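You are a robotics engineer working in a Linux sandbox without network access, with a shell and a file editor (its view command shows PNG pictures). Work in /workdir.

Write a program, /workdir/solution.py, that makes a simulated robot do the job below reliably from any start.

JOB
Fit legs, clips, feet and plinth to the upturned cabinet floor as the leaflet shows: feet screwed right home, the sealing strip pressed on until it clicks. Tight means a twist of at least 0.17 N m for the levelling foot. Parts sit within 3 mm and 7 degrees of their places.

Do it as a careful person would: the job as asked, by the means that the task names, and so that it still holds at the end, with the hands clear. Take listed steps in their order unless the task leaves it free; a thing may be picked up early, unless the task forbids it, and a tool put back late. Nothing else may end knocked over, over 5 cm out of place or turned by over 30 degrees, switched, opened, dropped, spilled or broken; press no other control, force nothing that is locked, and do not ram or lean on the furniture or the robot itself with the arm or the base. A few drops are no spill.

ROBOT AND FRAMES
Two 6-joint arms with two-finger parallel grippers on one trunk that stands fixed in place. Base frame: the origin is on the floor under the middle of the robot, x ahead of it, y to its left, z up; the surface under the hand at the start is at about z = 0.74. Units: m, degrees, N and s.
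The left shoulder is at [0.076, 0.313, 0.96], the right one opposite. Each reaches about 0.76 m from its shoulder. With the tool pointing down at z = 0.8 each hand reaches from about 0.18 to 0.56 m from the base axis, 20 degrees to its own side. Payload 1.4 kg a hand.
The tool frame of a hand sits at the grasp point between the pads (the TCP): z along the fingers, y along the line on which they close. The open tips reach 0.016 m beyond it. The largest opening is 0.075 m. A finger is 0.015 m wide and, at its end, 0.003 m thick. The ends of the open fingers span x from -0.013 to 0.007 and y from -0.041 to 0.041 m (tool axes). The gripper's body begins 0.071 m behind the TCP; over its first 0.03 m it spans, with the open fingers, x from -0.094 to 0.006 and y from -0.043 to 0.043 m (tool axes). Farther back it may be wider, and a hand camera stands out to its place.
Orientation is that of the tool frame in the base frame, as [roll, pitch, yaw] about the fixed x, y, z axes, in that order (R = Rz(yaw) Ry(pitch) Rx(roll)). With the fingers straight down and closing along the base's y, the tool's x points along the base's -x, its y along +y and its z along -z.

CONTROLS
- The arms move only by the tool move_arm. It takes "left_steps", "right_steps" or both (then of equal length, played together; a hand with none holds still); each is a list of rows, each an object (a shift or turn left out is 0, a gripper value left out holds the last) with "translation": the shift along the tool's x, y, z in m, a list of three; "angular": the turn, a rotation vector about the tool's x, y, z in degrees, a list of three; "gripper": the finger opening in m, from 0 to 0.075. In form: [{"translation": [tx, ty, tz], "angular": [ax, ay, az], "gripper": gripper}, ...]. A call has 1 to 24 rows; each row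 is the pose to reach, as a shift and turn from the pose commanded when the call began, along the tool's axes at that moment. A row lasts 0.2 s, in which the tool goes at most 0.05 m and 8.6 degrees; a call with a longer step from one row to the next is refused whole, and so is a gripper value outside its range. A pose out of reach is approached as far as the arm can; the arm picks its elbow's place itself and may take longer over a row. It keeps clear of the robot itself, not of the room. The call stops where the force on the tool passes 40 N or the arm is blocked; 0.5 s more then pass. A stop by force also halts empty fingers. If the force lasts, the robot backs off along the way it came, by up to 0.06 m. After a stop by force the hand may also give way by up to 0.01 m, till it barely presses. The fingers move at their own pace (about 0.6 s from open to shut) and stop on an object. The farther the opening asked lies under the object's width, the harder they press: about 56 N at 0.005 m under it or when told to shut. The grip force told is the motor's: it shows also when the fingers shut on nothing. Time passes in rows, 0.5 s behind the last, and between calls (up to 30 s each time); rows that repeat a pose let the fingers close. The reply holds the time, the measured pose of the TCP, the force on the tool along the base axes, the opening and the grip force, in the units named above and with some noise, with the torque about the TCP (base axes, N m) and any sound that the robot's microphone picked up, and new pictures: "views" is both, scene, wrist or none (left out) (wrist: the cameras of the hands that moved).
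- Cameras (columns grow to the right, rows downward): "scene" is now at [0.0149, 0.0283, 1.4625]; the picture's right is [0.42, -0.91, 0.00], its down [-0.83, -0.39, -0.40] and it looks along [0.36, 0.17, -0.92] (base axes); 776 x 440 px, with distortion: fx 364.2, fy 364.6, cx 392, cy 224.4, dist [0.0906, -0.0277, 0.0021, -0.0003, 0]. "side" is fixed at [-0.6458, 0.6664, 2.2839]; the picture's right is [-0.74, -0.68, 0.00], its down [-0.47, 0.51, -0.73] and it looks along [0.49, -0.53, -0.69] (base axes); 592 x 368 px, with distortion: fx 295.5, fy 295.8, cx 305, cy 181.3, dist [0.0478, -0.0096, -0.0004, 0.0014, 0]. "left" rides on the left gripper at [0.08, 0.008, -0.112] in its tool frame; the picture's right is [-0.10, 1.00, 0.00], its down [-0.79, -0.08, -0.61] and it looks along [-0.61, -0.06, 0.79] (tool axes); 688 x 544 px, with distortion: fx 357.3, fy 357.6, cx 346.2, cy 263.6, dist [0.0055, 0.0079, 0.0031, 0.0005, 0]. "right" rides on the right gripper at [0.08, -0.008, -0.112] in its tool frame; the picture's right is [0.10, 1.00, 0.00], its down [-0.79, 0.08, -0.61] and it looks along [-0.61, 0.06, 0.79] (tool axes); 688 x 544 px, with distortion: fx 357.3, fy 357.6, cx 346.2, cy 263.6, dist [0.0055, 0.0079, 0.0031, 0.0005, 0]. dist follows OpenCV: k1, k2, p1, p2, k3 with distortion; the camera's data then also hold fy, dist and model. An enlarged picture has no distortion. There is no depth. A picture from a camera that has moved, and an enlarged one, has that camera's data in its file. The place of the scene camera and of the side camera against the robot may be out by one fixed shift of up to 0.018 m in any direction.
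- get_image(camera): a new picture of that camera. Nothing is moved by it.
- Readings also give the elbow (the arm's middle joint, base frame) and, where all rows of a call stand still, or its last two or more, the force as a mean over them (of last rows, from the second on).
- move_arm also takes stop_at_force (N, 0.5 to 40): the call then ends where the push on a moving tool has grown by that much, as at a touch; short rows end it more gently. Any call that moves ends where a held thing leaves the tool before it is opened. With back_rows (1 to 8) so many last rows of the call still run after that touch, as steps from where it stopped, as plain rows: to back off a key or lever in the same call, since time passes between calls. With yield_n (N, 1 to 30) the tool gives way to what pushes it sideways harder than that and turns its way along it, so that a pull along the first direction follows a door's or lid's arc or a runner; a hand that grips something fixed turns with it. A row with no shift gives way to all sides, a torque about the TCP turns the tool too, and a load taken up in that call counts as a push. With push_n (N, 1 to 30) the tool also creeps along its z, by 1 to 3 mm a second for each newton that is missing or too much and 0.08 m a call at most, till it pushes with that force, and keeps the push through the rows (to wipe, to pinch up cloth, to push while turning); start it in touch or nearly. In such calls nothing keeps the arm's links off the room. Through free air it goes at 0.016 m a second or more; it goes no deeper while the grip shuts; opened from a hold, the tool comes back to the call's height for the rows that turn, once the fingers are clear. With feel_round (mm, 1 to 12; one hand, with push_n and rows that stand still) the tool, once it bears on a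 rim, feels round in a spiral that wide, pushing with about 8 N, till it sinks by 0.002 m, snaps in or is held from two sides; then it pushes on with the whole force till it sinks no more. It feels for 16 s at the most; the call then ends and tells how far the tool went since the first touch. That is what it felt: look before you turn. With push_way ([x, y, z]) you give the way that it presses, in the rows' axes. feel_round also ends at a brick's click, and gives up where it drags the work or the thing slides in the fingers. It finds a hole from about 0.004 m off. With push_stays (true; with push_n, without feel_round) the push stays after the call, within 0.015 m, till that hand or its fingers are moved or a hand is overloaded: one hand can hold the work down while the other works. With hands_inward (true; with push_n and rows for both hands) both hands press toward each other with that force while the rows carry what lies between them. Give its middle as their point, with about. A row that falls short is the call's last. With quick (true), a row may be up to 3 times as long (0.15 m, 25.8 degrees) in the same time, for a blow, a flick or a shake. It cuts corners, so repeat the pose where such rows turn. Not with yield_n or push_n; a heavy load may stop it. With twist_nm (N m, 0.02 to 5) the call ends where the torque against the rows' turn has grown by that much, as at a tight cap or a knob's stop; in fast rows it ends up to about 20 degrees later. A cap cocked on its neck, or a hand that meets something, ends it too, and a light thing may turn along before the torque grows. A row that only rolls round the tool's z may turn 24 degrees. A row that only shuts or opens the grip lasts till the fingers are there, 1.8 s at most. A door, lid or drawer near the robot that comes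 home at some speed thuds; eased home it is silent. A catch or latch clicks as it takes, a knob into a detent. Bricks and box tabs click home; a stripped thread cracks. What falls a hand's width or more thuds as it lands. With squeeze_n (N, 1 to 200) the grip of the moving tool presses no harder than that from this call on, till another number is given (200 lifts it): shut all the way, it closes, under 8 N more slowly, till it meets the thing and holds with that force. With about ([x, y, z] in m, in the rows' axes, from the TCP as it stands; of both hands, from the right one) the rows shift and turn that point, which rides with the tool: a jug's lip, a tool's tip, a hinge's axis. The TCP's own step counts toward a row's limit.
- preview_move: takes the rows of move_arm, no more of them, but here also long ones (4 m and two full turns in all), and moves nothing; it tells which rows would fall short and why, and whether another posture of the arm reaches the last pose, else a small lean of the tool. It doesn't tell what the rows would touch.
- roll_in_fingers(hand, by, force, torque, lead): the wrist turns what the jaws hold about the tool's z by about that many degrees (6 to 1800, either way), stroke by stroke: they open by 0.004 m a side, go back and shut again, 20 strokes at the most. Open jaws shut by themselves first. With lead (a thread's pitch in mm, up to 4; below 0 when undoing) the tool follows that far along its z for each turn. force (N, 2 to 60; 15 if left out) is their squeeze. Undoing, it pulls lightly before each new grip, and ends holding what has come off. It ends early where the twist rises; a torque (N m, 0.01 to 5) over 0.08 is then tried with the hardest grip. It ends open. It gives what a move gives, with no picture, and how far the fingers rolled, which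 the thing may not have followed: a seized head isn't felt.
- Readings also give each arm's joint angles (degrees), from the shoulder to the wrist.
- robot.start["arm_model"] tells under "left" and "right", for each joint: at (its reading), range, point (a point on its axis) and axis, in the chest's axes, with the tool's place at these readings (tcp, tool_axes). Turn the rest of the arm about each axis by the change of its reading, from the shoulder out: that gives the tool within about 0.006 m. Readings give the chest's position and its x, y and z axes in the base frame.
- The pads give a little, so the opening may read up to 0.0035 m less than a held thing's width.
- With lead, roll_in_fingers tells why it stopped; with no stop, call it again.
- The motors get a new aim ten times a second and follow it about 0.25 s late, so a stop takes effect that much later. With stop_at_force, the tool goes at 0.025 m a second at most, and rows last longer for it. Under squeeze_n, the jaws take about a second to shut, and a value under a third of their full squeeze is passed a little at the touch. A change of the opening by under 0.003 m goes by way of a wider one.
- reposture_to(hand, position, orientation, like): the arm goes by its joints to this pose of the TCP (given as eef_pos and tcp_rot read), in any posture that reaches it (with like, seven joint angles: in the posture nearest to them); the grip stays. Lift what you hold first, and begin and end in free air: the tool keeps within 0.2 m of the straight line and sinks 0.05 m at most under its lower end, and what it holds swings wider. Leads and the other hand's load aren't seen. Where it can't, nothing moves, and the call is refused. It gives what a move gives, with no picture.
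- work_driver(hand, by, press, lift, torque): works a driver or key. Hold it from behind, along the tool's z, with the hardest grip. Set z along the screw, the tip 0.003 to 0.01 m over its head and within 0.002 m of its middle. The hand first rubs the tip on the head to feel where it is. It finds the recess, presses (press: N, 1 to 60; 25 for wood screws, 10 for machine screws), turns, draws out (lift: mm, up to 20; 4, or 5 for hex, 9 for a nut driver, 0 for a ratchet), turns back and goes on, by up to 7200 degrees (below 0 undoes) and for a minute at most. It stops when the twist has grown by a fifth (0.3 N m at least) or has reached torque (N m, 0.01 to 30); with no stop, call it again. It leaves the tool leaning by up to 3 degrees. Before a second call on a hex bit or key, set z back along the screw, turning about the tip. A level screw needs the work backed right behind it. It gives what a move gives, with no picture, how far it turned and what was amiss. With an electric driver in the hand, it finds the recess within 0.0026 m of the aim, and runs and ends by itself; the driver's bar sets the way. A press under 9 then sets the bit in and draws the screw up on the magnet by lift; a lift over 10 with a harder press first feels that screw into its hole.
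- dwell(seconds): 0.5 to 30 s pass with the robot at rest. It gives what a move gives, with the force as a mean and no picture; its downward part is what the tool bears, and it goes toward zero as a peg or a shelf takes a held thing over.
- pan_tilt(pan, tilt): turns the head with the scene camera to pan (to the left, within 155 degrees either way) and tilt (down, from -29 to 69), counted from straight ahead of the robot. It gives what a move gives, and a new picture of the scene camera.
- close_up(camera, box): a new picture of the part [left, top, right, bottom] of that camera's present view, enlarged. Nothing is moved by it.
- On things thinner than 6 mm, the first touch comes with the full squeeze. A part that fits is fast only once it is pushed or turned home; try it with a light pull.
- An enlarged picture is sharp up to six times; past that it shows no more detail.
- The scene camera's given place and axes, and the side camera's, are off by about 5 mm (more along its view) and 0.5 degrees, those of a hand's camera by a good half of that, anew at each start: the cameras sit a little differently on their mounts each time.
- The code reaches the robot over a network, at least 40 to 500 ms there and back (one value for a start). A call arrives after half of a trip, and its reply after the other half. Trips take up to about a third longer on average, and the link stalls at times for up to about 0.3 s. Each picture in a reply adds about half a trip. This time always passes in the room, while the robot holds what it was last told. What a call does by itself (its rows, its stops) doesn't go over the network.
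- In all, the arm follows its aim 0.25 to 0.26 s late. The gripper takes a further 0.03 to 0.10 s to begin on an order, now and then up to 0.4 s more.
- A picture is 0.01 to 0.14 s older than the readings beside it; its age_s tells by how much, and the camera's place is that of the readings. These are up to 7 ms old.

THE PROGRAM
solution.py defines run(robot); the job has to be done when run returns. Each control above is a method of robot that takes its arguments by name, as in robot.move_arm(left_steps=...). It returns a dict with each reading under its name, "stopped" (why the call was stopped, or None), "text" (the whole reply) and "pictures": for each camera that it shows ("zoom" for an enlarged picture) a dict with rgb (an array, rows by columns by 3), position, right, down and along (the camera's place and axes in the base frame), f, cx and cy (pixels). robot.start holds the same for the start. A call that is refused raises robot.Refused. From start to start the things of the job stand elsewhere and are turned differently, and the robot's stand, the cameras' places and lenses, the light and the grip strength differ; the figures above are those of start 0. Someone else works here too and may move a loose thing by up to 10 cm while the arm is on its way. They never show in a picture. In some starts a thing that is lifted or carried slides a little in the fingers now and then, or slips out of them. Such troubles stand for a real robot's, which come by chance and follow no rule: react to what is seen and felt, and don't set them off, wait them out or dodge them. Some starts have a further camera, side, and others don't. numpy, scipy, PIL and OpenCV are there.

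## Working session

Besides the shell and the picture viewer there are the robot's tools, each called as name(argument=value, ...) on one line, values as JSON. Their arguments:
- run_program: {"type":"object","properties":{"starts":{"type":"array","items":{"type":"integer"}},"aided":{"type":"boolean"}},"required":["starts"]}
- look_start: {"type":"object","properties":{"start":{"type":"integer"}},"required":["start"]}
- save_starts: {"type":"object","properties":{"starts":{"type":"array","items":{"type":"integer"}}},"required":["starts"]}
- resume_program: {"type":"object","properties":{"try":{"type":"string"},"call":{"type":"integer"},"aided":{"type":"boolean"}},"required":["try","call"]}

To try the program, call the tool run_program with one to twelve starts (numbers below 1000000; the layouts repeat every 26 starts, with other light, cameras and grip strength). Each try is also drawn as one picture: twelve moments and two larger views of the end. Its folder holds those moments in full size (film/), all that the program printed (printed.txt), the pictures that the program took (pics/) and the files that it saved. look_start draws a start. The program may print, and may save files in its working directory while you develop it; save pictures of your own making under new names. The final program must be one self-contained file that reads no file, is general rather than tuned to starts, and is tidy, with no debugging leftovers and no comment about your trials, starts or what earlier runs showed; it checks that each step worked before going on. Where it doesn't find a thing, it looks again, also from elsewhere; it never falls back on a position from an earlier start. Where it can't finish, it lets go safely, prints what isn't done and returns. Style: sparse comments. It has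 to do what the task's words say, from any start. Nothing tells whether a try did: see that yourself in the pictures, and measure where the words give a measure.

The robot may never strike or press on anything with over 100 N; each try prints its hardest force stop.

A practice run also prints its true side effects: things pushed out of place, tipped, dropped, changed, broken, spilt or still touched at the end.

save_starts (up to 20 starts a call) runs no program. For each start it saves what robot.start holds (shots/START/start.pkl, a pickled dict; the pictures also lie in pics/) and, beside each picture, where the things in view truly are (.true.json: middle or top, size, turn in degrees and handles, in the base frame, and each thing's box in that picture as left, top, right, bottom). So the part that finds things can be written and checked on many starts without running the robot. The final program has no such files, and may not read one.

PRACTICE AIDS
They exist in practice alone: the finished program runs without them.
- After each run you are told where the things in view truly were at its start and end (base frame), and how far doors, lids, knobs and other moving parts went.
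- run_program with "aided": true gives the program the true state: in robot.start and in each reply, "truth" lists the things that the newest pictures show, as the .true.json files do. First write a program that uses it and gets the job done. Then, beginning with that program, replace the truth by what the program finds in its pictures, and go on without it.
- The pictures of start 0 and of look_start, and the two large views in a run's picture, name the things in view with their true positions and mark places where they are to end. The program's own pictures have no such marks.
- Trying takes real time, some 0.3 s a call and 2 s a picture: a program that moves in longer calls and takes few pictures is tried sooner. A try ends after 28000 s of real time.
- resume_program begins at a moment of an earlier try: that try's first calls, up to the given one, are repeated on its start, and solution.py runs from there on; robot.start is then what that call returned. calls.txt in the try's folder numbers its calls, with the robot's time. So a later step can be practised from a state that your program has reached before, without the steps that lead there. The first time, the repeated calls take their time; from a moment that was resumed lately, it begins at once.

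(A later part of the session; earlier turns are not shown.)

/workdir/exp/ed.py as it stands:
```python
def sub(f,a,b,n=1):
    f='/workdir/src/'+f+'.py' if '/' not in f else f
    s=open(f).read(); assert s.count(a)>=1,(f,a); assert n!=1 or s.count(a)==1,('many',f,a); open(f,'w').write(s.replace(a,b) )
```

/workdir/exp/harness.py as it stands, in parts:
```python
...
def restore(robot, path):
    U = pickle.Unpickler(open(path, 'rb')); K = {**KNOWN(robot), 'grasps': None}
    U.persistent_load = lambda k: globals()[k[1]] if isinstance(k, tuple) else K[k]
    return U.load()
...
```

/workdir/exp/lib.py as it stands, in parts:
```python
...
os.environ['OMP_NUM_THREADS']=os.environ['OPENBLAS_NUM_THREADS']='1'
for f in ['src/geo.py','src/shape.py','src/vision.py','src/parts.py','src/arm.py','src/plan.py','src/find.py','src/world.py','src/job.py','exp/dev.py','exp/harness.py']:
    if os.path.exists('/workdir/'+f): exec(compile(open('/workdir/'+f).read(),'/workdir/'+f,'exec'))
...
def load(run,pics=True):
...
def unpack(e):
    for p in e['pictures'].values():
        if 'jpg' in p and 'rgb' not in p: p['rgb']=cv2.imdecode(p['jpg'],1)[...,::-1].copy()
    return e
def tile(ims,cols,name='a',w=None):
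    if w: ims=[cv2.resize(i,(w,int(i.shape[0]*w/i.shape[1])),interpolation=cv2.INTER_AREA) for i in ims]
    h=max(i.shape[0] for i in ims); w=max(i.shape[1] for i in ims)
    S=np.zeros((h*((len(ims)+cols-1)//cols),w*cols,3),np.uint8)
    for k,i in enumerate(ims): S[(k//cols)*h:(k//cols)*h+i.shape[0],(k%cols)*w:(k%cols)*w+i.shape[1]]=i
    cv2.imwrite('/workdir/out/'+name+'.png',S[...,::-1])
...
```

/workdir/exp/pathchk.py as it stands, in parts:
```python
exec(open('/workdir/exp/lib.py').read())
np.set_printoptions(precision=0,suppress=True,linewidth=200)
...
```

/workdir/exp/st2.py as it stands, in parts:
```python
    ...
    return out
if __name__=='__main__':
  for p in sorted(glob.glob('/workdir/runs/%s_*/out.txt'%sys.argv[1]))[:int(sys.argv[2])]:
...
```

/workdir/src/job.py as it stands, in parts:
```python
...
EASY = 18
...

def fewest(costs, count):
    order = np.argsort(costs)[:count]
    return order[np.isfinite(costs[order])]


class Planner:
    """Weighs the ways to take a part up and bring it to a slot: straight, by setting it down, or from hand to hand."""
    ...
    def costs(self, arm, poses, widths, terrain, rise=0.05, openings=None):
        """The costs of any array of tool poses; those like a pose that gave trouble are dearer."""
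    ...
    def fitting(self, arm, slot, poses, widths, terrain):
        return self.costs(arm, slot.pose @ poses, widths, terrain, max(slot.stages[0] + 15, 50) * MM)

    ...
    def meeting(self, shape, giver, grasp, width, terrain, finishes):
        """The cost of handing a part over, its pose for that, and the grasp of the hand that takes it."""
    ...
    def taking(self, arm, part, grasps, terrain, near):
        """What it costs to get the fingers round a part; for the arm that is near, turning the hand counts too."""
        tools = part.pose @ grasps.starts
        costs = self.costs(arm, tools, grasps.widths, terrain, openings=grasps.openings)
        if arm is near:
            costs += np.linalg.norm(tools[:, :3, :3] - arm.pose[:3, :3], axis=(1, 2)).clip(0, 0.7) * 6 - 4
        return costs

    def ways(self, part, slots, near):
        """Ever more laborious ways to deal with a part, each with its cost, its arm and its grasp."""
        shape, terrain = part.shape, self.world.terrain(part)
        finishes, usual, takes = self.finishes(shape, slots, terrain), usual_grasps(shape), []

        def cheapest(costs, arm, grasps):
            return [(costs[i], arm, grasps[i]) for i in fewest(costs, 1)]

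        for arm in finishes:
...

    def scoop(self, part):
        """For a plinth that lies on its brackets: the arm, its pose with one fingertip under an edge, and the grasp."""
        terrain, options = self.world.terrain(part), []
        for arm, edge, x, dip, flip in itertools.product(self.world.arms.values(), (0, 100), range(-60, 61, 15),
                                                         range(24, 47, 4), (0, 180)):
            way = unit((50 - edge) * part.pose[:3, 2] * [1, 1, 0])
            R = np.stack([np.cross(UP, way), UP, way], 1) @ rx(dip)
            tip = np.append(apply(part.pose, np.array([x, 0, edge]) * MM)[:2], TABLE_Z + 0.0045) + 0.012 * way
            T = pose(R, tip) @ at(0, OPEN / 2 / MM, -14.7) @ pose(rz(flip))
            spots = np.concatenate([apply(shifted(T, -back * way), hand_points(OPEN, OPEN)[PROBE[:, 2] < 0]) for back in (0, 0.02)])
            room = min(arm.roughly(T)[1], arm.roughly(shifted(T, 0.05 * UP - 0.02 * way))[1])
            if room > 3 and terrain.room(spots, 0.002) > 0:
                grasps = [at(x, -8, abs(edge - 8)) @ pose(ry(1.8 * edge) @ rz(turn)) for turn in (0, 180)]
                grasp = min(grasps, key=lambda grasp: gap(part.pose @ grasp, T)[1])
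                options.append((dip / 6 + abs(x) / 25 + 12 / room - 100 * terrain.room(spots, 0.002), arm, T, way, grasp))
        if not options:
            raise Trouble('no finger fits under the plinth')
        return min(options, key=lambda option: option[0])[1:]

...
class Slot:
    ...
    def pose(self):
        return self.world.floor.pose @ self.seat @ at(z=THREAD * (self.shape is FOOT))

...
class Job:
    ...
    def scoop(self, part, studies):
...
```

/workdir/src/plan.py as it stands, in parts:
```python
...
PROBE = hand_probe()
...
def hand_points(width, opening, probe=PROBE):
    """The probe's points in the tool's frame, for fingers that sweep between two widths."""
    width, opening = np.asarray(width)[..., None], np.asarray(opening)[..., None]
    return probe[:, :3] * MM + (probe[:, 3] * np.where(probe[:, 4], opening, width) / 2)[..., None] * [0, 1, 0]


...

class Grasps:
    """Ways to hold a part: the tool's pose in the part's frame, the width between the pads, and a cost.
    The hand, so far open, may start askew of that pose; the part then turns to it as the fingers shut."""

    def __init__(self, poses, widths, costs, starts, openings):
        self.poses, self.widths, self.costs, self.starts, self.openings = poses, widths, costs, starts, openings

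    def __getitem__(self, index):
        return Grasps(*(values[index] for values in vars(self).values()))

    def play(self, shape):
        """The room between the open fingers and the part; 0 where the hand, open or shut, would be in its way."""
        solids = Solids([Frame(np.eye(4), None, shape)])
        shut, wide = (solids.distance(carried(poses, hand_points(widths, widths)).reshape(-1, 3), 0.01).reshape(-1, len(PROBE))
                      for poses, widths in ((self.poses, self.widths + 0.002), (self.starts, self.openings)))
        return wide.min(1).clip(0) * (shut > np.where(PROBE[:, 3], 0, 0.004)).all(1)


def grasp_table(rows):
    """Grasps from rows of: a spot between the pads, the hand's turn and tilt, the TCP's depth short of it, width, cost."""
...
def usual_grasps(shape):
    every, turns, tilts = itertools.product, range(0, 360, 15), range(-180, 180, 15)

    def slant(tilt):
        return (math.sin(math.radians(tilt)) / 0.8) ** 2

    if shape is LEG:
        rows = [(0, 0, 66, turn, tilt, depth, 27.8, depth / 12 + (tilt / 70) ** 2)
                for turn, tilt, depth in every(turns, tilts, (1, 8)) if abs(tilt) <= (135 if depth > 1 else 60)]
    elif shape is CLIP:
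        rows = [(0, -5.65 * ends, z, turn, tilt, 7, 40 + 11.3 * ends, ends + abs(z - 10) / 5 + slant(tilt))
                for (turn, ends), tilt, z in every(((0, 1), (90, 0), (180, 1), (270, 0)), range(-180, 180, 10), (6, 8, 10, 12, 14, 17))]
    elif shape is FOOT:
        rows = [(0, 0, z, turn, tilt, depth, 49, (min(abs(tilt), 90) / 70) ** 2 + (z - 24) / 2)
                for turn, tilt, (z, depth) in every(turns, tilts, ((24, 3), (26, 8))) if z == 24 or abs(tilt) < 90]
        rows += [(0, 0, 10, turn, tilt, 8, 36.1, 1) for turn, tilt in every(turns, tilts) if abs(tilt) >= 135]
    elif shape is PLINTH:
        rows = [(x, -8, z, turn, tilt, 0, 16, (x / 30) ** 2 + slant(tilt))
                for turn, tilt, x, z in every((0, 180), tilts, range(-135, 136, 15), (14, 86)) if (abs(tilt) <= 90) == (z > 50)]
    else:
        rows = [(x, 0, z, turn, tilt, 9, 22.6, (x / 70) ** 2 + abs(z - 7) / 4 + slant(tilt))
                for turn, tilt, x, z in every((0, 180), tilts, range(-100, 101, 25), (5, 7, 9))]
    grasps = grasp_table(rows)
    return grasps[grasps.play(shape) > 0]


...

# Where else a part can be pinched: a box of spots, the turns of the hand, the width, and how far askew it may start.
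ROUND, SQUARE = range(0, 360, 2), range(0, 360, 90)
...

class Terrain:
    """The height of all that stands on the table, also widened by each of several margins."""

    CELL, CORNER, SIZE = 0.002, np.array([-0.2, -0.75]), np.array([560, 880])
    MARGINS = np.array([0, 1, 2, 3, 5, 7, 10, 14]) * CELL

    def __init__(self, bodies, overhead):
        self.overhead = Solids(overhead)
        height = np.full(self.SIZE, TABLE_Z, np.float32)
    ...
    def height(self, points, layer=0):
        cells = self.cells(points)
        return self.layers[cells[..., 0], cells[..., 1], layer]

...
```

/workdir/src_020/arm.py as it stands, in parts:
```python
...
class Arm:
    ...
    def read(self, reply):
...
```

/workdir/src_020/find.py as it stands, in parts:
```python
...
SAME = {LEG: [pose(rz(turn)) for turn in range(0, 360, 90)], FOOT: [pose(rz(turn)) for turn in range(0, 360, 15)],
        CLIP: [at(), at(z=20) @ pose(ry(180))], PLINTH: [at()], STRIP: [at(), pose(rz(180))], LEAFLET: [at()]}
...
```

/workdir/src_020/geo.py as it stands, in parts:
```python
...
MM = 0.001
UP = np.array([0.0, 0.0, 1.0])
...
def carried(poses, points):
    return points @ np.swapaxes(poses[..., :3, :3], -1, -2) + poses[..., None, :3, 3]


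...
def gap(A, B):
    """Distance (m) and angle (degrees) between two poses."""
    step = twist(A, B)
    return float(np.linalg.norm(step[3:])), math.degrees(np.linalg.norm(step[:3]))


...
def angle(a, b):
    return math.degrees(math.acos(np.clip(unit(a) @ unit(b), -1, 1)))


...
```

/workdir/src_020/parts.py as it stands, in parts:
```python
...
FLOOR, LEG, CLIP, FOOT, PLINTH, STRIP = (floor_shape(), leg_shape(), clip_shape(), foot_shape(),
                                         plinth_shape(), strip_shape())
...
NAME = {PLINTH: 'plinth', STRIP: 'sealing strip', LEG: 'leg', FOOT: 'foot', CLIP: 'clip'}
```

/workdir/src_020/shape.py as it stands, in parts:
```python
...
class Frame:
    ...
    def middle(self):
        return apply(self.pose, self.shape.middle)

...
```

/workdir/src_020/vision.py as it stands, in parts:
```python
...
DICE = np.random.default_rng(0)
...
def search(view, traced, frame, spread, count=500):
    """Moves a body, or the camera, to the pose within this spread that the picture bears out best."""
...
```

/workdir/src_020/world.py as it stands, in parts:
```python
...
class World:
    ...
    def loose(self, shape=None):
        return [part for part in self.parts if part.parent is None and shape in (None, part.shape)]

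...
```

```bash
cd /workdir && python3 - <<'EOF'
exec(open('/workdir/exp/ed.py').read())
s=open('src/plan.py').read()
a=s.index('# Where else a part can be pinched'); b=s.index('class Terrain:')
new='''# Where else a part can be pinched: a box of spots, the hand's turns, the width, whether that is a square's, the skew.
ROUND = range(0, 360, 2)
PINCHES = {
    LEG: [((0, 0, 50), (0, 0, 78), ROUND, 27.8, 0, 5), ((0, 0, 85), (0, 0, 91), ROUND, 21.7, 0, 4),
          ((0, 0, 24), (0, 0, 40), ROUND, 30, 1, 5), ((0, 0, 6), (0, 0, 13), ROUND, 22.1, 1, 5)],
    CLIP: [((0, -12, 7), (0, 12, 13), (90, 270), 40, 0, 9), ((-3, -5.65, 7), (3, -5.65, 13), (0, 180), 51.3, 0, 7)],
    FOOT: [((0, 0, 23), (0, 0, 25), ROUND, 49, 0, 5), ((0, 0, 6), (0, 0, 13), ROUND, 36.1, 0, 5)],
    PLINTH: [((-140, -8, z - 6), (140, -8, z + 6), (0, 180), 16, 0, 2) for z in (16, 84)]
    + [((x, 5, 22), (x, 7, 52), (90, 270), 29.2, 0, 3) for x in (-105, 105)],
    STRIP: [((-120, 0, 6), (120, 0, 8), (0, 180), 22.6, 0, 3)]}


def odd_grasps(part, terrain, seed):
    """Many more grasps, for a part that is hard to get at: those from above whose fingertips are free."""
    dice, rows, skews, count = np.random.default_rng(seed), [], [], 120000 // len(PINCHES[part.shape])
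    for low, high, turns, width, square, skew in PINCHES[part.shape]:
        spots, turn, depth = dice.uniform(low, high, (count, 3)), dice.choice(turns, count), dice.uniform(0, 16, count)
        lever = np.linalg.norm(spots * MM - part.shape.middle, axis=1) / part.shape.radius
        skews.append(dice.normal(0, skew, (count, 3)) * [1, 0, 1])
        cornered = square * abs(np.sin(np.radians(2 * turn)))
        cost = 3 + (depth / 10) ** 4 + 6 * lever ** 2 + 6 * cornered ** 2 + (skews[-1] ** 2).sum(1) / skew ** 2 / 3
        rows.append(np.column_stack([spots, turn, dice.uniform(-180, 180, count), depth, width * np.sqrt(1 + cornered), cost]))
    grasps = grasp_table(np.concatenate(rows))
    grasps.starts[:, :3, :3] = grasps.poses[:, :3, :3] @ Rotation.from_rotvec(np.concatenate(skews), True).as_matrix()
    grasps.starts[:, :3, 3] += 0.008 * (grasps.poses - grasps.starts)[:, :3, 2]
    grasps.openings = grasps.widths + dice.uniform(0.005, 0.02, len(grasps.widths))
    grasps = grasps[grasps.starts[:, :3, 2] @ part.pose[2, :3] < 0]
    tips = carried(part.pose @ grasps.starts, hand_points(grasps.widths, grasps.openings, PROBE[PROBE[:, 2] > 14]))
    return grasps[(terrain.height(tips) < tips[..., 2]).all(1)]


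'''
open('src/plan.py','w').write(s[:a]+new+s[b:])
sub('plan','''    def play(self, shape):''','''    def __add__(self, other):
        return Grasps(*map(np.concatenate, zip(vars(self).values(), vars(other).values())))

    def dearer(self, costs):
        return Grasps(self.poses, self.widths, self.costs + costs, self.starts, self.openings)

    def best(self, count, chance=0):
        return self[fewest(self.costs + chance * DICE.random(len(self.costs)), count)]

    def play(self, shape):''')
sub('job','''def fewest(costs, count):
    order = np.argsort(costs)[:count]
    return order[np.isfinite(costs[order])]


''','')
sub('plan','''class Grasps:''','''def fewest(costs, count):
    order = np.argsort(costs)[:count]
    return order[np.isfinite(costs[order])]


class Grasps:''')
s=open('src/job.py').read()
a=s.index('    def ways(self'); b=s.index('    def scoop(self, part):')
new='''    def odd_takes(self, part, terrain, near):
        """For each arm the best odd grasps, with the cost of taking them. More are drawn while they are few."""
        takes = {arm: usual_grasps(part.shape)[:0] for arm in self.world.arms.values()}
        for seed in range(12):
            odd = odd_grasps(part, terrain, seed)
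            for arm in takes:
                some = odd.dearer(self.taking(arm, part, odd, terrain, near)).best(1500)
                play = some.play(part.shape)
                takes[arm] += some[play > 0].dearer(3 * (0.003 / play[play > 0]) ** 2)
            if sum(len(some.costs) for some in takes.values()) > 400:
                break
        return [(arm, some.best(200)) for arm, some in takes.items()]

    def pick(self, part, slots, near=None, straight=False):
        """The cost, the arm and the grasp of the best way to take a part up."""
        shape, terrain, options = part.shape, self.world.terrain(part), [(np.inf, None, None)]
        finishes, usual, takes = self.finishes(shape, slots, terrain), usual_grasps(shape), []

        def consider(arm, grasps, onward):
            options.extend(((grasps.costs + onward)[i], arm, grasps[i]) for i in fewest(grasps.costs + onward, 1))

        for arm in finishes:
            takes.append((arm, usual.dearer(self.taking(arm, part, usual, terrain, near))))
            consider(*takes[-1], finishes[arm] - usual.costs)
        if min(option[0] for option in options) > EASY and not straight:
            rests, onward = self.rests(shape, terrain, finishes)
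            for arm, grasps in self.odd_takes(part, terrain, near):
                takes.append((arm, grasps))
                for slot in slots:
                    poses = np.array(SAME[shape][::1 + 2 * (shape is FOOT)])[:, None] @ grasps.poses
                    consider(arm, grasps, self.fitting(arm, slot, poses, grasps.widths, terrain).min(0))
            for arm, grasps in takes:
                grasps = grasps.best(40, 2)
                puts = self.costs(arm, rests[:, None] @ grasps.poses, grasps.widths, terrain) + onward[:, None]
                consider(arm, grasps, puts.min(0, initial=np.inf))
                grasps = grasps[:12:2]
                consider(arm, grasps, [self.meeting(shape, arm, *way, terrain, finishes)[0] for way in zip(grasps.poses, grasps.widths)])
        return min(options, key=lambda option: option[0])

'''
open('src/job.py','w').write(s[:a]+new+s[b:])
sub('job','''        return self.costs(arm, slot.pose @ poses, widths, terrain, max(slot.stages[0] + 15, 50) * MM)''',
'''        askew = (poses[..., 0, 3] / 0.03) ** 2 * (slot.shape is PLINTH)
        return askew + self.costs(arm, slot.pose @ poses, widths, terrain, max(slot.stages[0] + 15, 50) * MM)''')
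sub('plan','(x / 30) ** 2 + slant(tilt))','(x / 50) ** 2 + slant(tilt))')
EOF
cat > exp/feas.py <<'EOF'
exec(open('/workdir/exp/lib.py').read())
np.set_printoptions(precision=2,suppress=True,linewidth=200)
def first_cp(s):
    for r in ('020','019','018'):
        c=sorted(glob.glob(f'/workdir/runs/{r}_start{s}/cp*.pkl'))
        if c: return c[0]
ORDER=[LEG,CLIP,FOOT,PLINTH,STRIP]
if __name__=='__main__':
  for s in (eval(sys.argv[1]) if len(sys.argv)>1 else range(26)):
    p=first_cp(s)
    if not p: continue
    job=restore(None,p); w=job.world; P=job.planner
    for k,shape in enumerate(ORDER):
        for part in w.loose(shape):
            ter=w.terrain(part,*[q for q in w.parts if ORDER.index(q.shape)<k]); G=usual_grasps(shape)
            c=min(P.taking(a,part,G,ter,None).min() for a in w.arms.values())
            if c>12:
                t=time.time(); o=[]
                for a,gs in P.odd_takes(part,ter,None):
                    if not len(gs.costs): continue
                    g=gs[0]
                    o.append('%s n%d tot %.0f play %.1f w %.0f z %s skew %.0f tilt %.0f'%(a.hand[0],len(gs.costs),g.costs,gs[:1].play(shape)[0]*1e3,g.widths*1e3,(g.poses[:3,3]*1e3).round(),gap(g.poses,g.starts)[1],angle((part.pose@g.starts)[:3,2],-UP)))
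                print(s,NAME[shape][:6],part.middle[:2].round(2),'t%.0f c%.0f |'%(angle(part.pose[:3,2],UP),c),' | '.join(o),'%.1fs'%(time.time()-t),flush=True)
EOF
python3 exp/feas.py 'range(0,8)' > out/f1.txt 2>&1 & python3 exp/feas.py 'range(8,26)' > out/f2.txt 2>&1; wait; cat out/f1.txt out/f2.txt
```

```text
0 leg [0.41 0.45] t96 cinf | l n200 tot 13 play 3.9 w 28 z [-5. 12. 56.] skew 6 tilt 5 2.2s
0 clip [0.21 0.09] t26 cinf | l n200 tot 9 play 7.5 w 40 z [-0. -9. 19.] skew 11 tilt 24 | r n200 tot 11 play 4.8 w 40 z [-0. -8. 20.] skew 17 tilt 15 2.6s
1 leg [0.73 0.41] t93 cinf | l n55 tot 20 play 3.9 w 25 z [-11.  -2.  -1.] skew 8 tilt 36 3.5s
1 leg [ 0.42 -0.01] t97 cinf | l n2 tot 38 play 2.6 w 31 z [-12.  10.   9.] skew 7 tilt 15 | r n13 tot 27 play 2.3 w 31 z [-12.   9.   7.] skew 2 tilt 10 2.3s
1 leg [0.58 0.47] t94 cinf | l n200 tot 6 play 5.7 w 32 z [-9.  1. 36.] skew 1 tilt 15 1.1s
2 leg [0.44 0.45] t102 cinf | l n200 tot 10 play 3.9 w 28 z [-2. 11. 65.] skew 6 tilt 20 0.9s
2 plinth [0.43 0.79] t90 cinf | l n200 tot 16 play 2.9 w 29 z [105.  21.  16.] skew 2 tilt 24 3.8s
3 leg [0.57 0.03] t96 cinf | l n200 tot 14 play 2.8 w 28 z [-11.   3.  58.] skew 2 tilt 17 | r n142 tot 17 play 3.7 w 23 z [-10.  -0.  -1.] skew 5 tilt 31 1.3s
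3 leg [0.56 0.35] t87 cinf | l n200 tot 7 play 6.7 w 34 z [-8. -1. 28.] skew 1 tilt 9 0.7s
5 leg [0.47 0.37] t93 cinf | l n200 tot 10 play 4.4 w 28 z [-10.  -5.  73.] skew 4 tilt 26 1.4s
5 plinth [0.41 0.75] t90 cinf |  4.0s
6 plinth [0.47 0.75] t90 cinf | l n200 tot 16 play 2.6 w 29 z [105.  21.  25.] skew 1 tilt 19 2.4s
8 leg [0.58 0.43] t95 cinf | l n200 tot 8 play 6.3 w 33 z [-6. -1. 30.] skew 6 tilt 32 1.1s
10 leg [ 0.49 -0.  ] t101 cinf | l n200 tot 17 play 3.8 w 42 z [ 7.  9. 34.] skew 3 tilt 12 | r n200 tot 17 play 3.8 w 42 z [ 7.  9. 34.] skew 3 tilt 12 1.5s
11 foot [0.55 0.66] t1 cinf | l n80 tot 8 play 7.2 w 49 z [-6.  2. 30.] skew 3 tilt 44 5.1s
13 leg [0.5  0.45] t104 cinf | l n200 tot 12 play 4.0 w 39 z [-1.  0. 25.] skew 4 tilt 4 1.5s
15 leg [ 0.66 -0.14] t94 cinf | l n4 tot 30 play 2.8 w 30 z [-9.  6. -3.] skew 6 tilt 51 | r n200 tot 16 play 4.1 w 25 z [-9. -1. -1.] skew 5 tilt 35 2.5s
15 plinth [0.4  0.61] t90 cinf |  6.7s
15 sealin [ 0.41 -0.4 ] t177 cinf | r n200 tot 7 play 8.0 w 23 z [ 1.  0. -7.] skew 3 tilt 3 0.3s
18 leg [ 0.51 -0.06] t92 cinf | l n127 tot 11 play 5.7 w 32 z [-4. -0. 39.] skew 2 tilt 39 | r n200 tot 8 play 5.2 w 31 z [-4.  0. 41.] skew 3 tilt 15 0.9s
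18 leg [ 0.45 -0.13] t95 cinf | l n200 tot 12 play 6.0 w 36 z [-8. -2. 29.] skew 3 tilt 18 | r n200 tot 9 play 6.7 w 34 z [-8. -1. 28.] skew 1 tilt 8 0.7s
24 sealin [ 0.29 -0.11] t0 cinf | l n200 tot 11 play 5.5 w 23 z [ 9.  0. 20.] skew 1 tilt 1 | r n200 tot 9 play 5.5 w 23 z [ 9.  0. 20.] skew 1 tilt 1 0.5s
25 leg [0.41 0.43] t100 cinf | l n200 tot 12 play 3.3 w 23 z [-7.  0.  6.] skew 3 tilt 26 1.0s
25 leg [0.67 0.42] t94 cinf | l n147 tot 10 play 6.8 w 34 z [-10.   1.  27.] skew 9 tilt 27 2.6s
25 plinth [0.5  0.78] t90 cinf |  7.5s
```

```bash
cd /workdir && cat exp/drift.py | head -30; cat tools/lg.sh; grep -n "TROUBLE" runs/019_start4/out.txt | cut -c1-170 | head -5; W=190 tools/lg.sh 019_start4 0 140 'look|close up|REPORT|truth: d.*tilt.*tilt' | tail -32
```

```text
exec(open('/workdir/exp/st2.py').read().split("if __name__")[0])
np.set_printoptions(precision=1,suppress=True,linewidth=200)
for run in sys.argv[1:]:
    L=load(run,False); J=trackjoints(L); acc={h:[] for h in SIDE}; print(run)
    def flush(n,why):
        for h in SIDE:
            if len(acc[h])>=4: print('   ',n,why,h,len(acc[h]),np.median(acc[h],0)); acc[h]=[]
    for n,e in enumerate(L):
        if not n: continue
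        if e.get('stopped'): flush(n,'stop '+('l' if 'left_steps' in e['kw'] else 'r'))
        for h in SIDE:
            if h+'_steps' in e['kw'] and not e['stopped'] and e['pictures']:
                T,S=chain(h,np.array(J[n][h]))[0]
                acc[h].append(np.r_[np.degrees(Rotation.from_matrix(S[:3,:3]@T[:3,:3].T).as_rotvec()),(S-T)[:3,3]*1e3])
    flush(n,'end')
#!/bin/bash
# lg.sh RUN from to [exclude-regex]
grep -v "${4:-travel\|look \|^\[[0-9 ]*\]     \|^Trouble}" /workdir/runs/$1/out.txt | awk -F'[][ ]' -v a=$2 -v b=$3 '$2>=a && $2<=b' | sed 's/ sd \[.*//; s/  */ /g; s/\[ /[/g' | cut -c1-${W:-170}
50:[26 93] TROUBLE the leg is not seen in the hand <- advance:1991 fetch:2019 take:2038 lift:2052 check_load:1751
55:[33 96] TROUBLE the cabinet floor was not found <- take_stock:1975 survey:1663 overview:1641
60:[40 103] TROUBLE the cabinet floor was not found <- take_stock:1975 survey:1663 overview:1641
65:[47 110] TROUBLE the cabinet floor was not found <- take_stock:1975 survey:1663 overview:1641
70:[54 118] TROUBLE the cabinet floor was not found <- take_stock:1975 survey:1663 overview:1641
[21 84] examine leg q 1.54 ev 0.55 moved [0.33 -0.31 -0.86] 0 deg truth: d [0. 1. 1.] tilt 0/1
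[21 84] plan left cost 2.6 grasp [-0.18 0.18 66.97] tilt in part 15 world 16 gap 3 0
[24 90] at [-0.08 -0.13 -0.26 0.07 -0.54 -0.02] [0.2 0.8 1. ]
[25 91] shut 25.8 of 27.8 59.2 [-0.2 -0.1 3.8]
[26 93] look left sup 1.00 45 floor 1.00 15 cam [0.11 0.03 0.05 0.02 -0.54 0.41] floor [-0.03 0.04 0.05]
[26 93] refit leg 0.27 66 score -34 [10.11 12.04 -4.42 -17.74 16.64 1.97]
[26 93] refit leg 0.31 83 score -37 [-1.51 -2.26 1.26 -5.83 7.77 -12.2 ]
[26 93] refit leg 0.16 55 score -28 [-3.19 0.33 16.28 -0.51 -4.39 -0.75]
[26 93] refit leg 0.18 65 score -45 [6.69 -1.24 -12.92 4.74 9.46 0.21]
[26 93] refit leg 0.33 69 score -29 [-1.66 1.86 2.69 0.79 1.36 1.72]
[26 93] refit leg 0.38 72 score -10 [-1.2 0.3 14.68 -1.16 -0.8 -0.93]
[26 93] TROUBLE the leg is not seen in the hand <- advance:1991 fetch:2019 take:2038 lift:2052 check_load:1751
[33 96] overview ['0.48 42', '0.80 81', '0.67 58'] [0.42 0.16 0.74] -89.59443024417284
[33 96] overview ['0.25 4', '0.79 82', '0.70 56'] [0.57 0.01 0.74] -80.81125155856705
[33 96] overview ['0.25 4', '0.79 81', '0.70 56'] [0.57 0.01 0.74] -80.90515781138473
[33 96] TROUBLE the cabinet floor was not found <- take_stock:1975 survey:1663 overview:1641
[40 103] overview ['0.25 4', '0.88 74', '0.77 47'] [0.57 0.01 0.74] -81.02543232380475
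[40 103] overview ['0.25 4', '0.88 73', '0.78 46'] [0.57 0.01 0.74] -81.04674561723287
[40 103] overview ['0.25 4', '0.86 73', '0.78 46'] [0.57 0.01 0.74] -81.07427720996716
[40 103] TROUBLE the cabinet floor was not found <- take_stock:1975 survey:1663 overview:1641
[47 110] overview ['0.25 4', '0.84 74', '0.91 46'] [0.57 0.01 0.74] -81.12102295584627
[47 110] overview ['0.25 4', '0.84 74', '0.91 45'] [0.57 0.01 0.74] -81.15896132906823
[47 110] overview ['0.25 4', '0.84 74', '0.91 45'] [0.57 0.01 0.74] -81.19662373543258
[47 110] TROUBLE the cabinet floor was not found <- take_stock:1975 survey:1663 overview:1641
[54 118] overview ['0.33 3', '0.85 73', '0.91 44'] [0.57 0.02 0.74] -81.1247243762718
[54 118] overview ['0.33 3', '0.85 73', '0.91 44'] [0.57 0.02 0.74] -81.08704426524588
[54 118] overview ['0.33 3', '0.85 73', '0.89 44'] [0.57 0.02 0.74] -81.09860081566302
[54 118] TROUBLE the cabinet floor was not found <- take_stock:1975 survey:1663 overview:1641
[56 125] DELIVER leg left [('set_down', inf)]
[58 127] DELIVER leg left [('set_down', inf)]
[60 129] DELIVER leg left [('set_down', inf)]
[60 129] END cpu 47 mem 262
```

```bash
cd /workdir && cat > exp/t4.py <<'EOF'
exec(open('/workdir/exp/lib.py').read())
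np.set_printoptions(precision=1,suppress=True,linewidth=200)
L=load('019_start4',False)
for n in range(21,35):
    e=L[n]
    T=[t for t in (e.get('truth') or []) if t['name']=='cabinet leg']
    if not T or 'left_eef_pos' not in e: continue
    p=np.array(e['left_eef_pos']); t=min(T,key=lambda t:np.linalg.norm(np.array(t['centre'])-p))
    print(n,e['call'],'tcp',p*1e3,'leg',np.array(t['centre'])*1e3,t['tilt'],'w',e['left_width'],bool(e['pictures']))
ims=[unpack(L[n])['pictures']['left']['rgb'] for n in (21,26)]
tile(ims,2,w=560)
EOF
python3 exp/t4.py
```

```text
21 move_arm tcp [ 347.3 -105.7  873.2] leg [ 343. -115.  799.] 0 w 0.075 True
22 move_arm tcp [ 347.3 -108.3  871.2] leg [ 343. -115.  799.] 0 w 0.0399 False
23 move_arm tcp [ 346.2 -107.8  846.2] leg [ 343. -115.  799.] 0 w 0.0399 False
24 move_arm tcp [ 346.2 -109.   820.5] leg [ 343. -115.  799.] 0 w 0.0399 False
25 move_arm tcp [ 346.7 -108.3  820.5] leg [ 343. -116.  799.] 0 w 0.0258 False
26 move_arm tcp [ 345.9 -107.5  862.5] leg [ 341. -114.  806.] 1 w 0.0201 True
27 move_arm tcp [ 345.7 -107.4  862.8] leg [ 341. -113.  806.] 1 w 0.0201 False
28 move_arm tcp [ 345.8 -107.5  863. ] leg [ 341. -114.  807.] 1 w 0.0201 False
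34 move_arm tcp [ 346.1 -107.7  863.7] leg [ 341. -114.  808.] 1 w 0.0201 False
```

View /workdir/out/a.png

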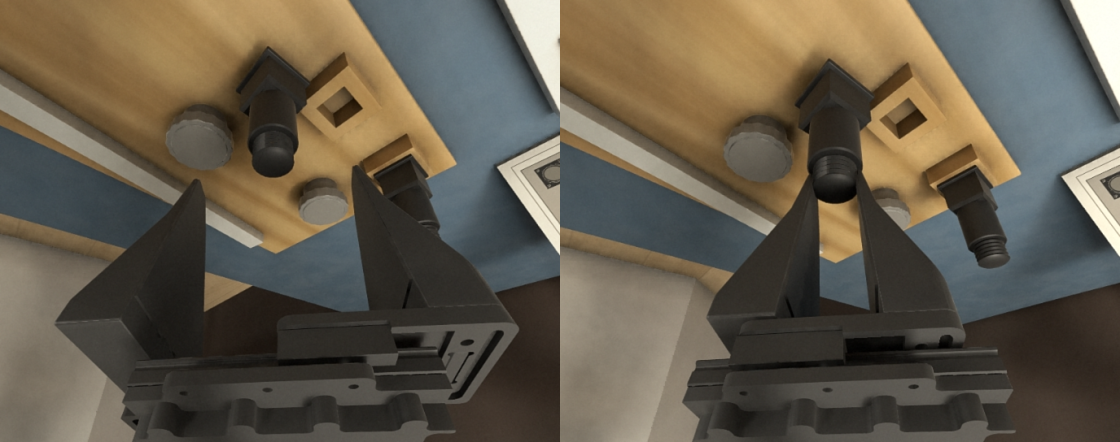

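```bash
cd /workdir && cat > exp/t5.py <<'EOF'
import re,glob,collections,numpy as np
np.set_printoptions(precision=1,suppress=True,linewidth=200)
D=collections.defaultdict(list)
for f in glob.glob('runs/019_*/out.txt'):
    shape=None
    for l in open(f):
        m=re.search(r'DELIVER (\w+)',l)
        if m: shape=m.group(1)
        v=[np.array(x.split(),float) for x in re.findall(r'\[([-\d. e]+)\]',l)] if ('stage' in l or 'entry' in l) else None
        if not v: continue
        if 'entry' in l: F0=v[2][2]; D[shape,'entry'].append((v[1][5],F0)); continue
        rise=l.split('stage')[1].split()[0]
        D[shape,rise].append((v[2][5],v[3][2]-F0))
for k,v in D.items():
    v=np.array(v); print(k,len(v),'z',np.percentile(v[:,0],(0,10,50,90,100)),'dF',np.percentile(v[:,1],(0,10,50,90,100)))
EOF
python3 exp/t5.py; grep -h "stage" runs/019_start12/out.txt | tail -8 | sed 's/  */ /g' | cut -c1-150
```

```text
('leg', 'entry') 28 z [18.5 19.9 20.5 21.1 21.6] dF [-1.9 -1.1 -0.5  0.2  0.9]
('leg', '9') 35 z [ 7.7  8.5 10.4 14.5 15.1] dF [-0.7  0.1  1.4 11.7 18.8]
('leg', '-3') 28 z [-2.3 -1.8 -0.4  0.6  1.1] dF [ 0.3  0.6  4.1 11.  15.2]
('clip', 'entry') 11 z [76.8 77.  77.6 78.6 78.7] dF [-0.9 -0.6 -0.1  0.1  0.9]
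('clip', '66') 11 z [63.9 64.  67.1 68.8 70.4] dF [-0.8 -0.5  0.6  1.   1.5]
('clip', '53') 13 z [51.8 53.7 56.1 57.7 59. ] dF [ 0.2  0.6  2.4  7.3 15.3]
('clip', '16') 9 z [14.5 16.  17.6 24.8 44.3] dF [-0.4 -0.4  1.2  8.8 37. ]
('clip', '-3') 8 z [-1.2 -1.  -0.5 -0.1  0.1] dF [ 1.   1.   4.5  8.9 10. ]
('foot', 'entry') 18 z [ 7.9  8.9  9.6 10.3 10.6] dF [-1.7 -1.3 -0.4  0.3  0.9]
('foot', '-3') 30 z [-0.7 -0.4  0.8  6.8  6.9] dF [ 0.   4.   6.8 11.7 14.4]
('plinth', 'entry') 2 z [29.  29.3 30.7 32.1 32.4] dF [-3.  -3.  -3.  -2.9 -2.9]
('plinth', '20') 2 z [20.3 20.4 21.1 21.8 22. ] dF [ 1.3  3.   9.9 16.9 18.6]
('plinth', '-4') 2 z [-3.8 -3.5 -2.6 -1.7 -1.5] dF [ 9.1 10.6 16.6 22.5 24. ]
('sealing', 'entry') 1 z [16.6 16.6 16.6 16.6 16.6] dF [-0.8 -0.8 -0.8 -0.8 -0.8]
('sealing', '3.5') 1 z [4.2 4.2 4.2 4.2 4.2] dF [0.5 0.5 0.5 0.5 0.5]
[786 1676] stage -3 [ 0. -1.2 0. ] [-0.76 -1.43 1.37 2.37 0.53 6.13] F [-0.3 -0.2 3.6] M [ 0.1 -0.11 0.01] ['hardest press of base, trunk or arm so fa
[805 1694] stage -3 [0. 0. 0.] [ 0.34 -0.71 0.33 2.17 0.31 6.93] F [-1.6 0.8 3.5] M [ 0.09 0. -0.04] ['hardest press of base, trunk or arm so far: 38 
[811 1702] stage -3 [0. 3. 0.] [-0.24 -1.31 1.06 0.9 3.99 6.94] F [0.7 0.4 3.8] M [ 0.13 0.02 -0.03] ['hardest press of base, trunk or arm so far: 38 
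[815 1707] stage -3 [ 0. -3. 0.] [-1.17 -2.25 1.78 2.43 -2.86 6.27] F [-0.3 2.1 6.4] M [ 0.1 -0.03 -0.01] ['hardest press of base, trunk or arm so far
[821 1715] stage -3 [3. 0. 0.] [-1.55 -1.43 1.21 6.18 0.09 6.29] F [-0.8 0.2 4.8] M [ 0.11 0. -0.04] ['hardest press of base, trunk or arm so far: 38 
[827 1722] stage -3 [-3. 0. 0.] [ 0.21 -0.67 -0.01 -0.74 0.25 6.52] F [-1.3 0.8 5.3] M [0.08 0.01 0. ] ['hardest press of base, trunk or arm so far: 3
[833 1730] stage -3 [0. 1.2 0. ] [-1.97 -1.79 1.32 3.32 3.11 6.63] F [-1.4 0.7 5.5] M [ 0.1 0.01 -0.01] ['hardest press of base, trunk or arm so far: 
[836 1734] stage -3 [ 0. -1.2 0. ] [-1.43 -1.45 1.2 2.41 1.53 6.76] F [-2.2 0.5 4.8] M [ 0.07 -0.02 -0.03] ['hardest press of base, trunk or arm so fa
```

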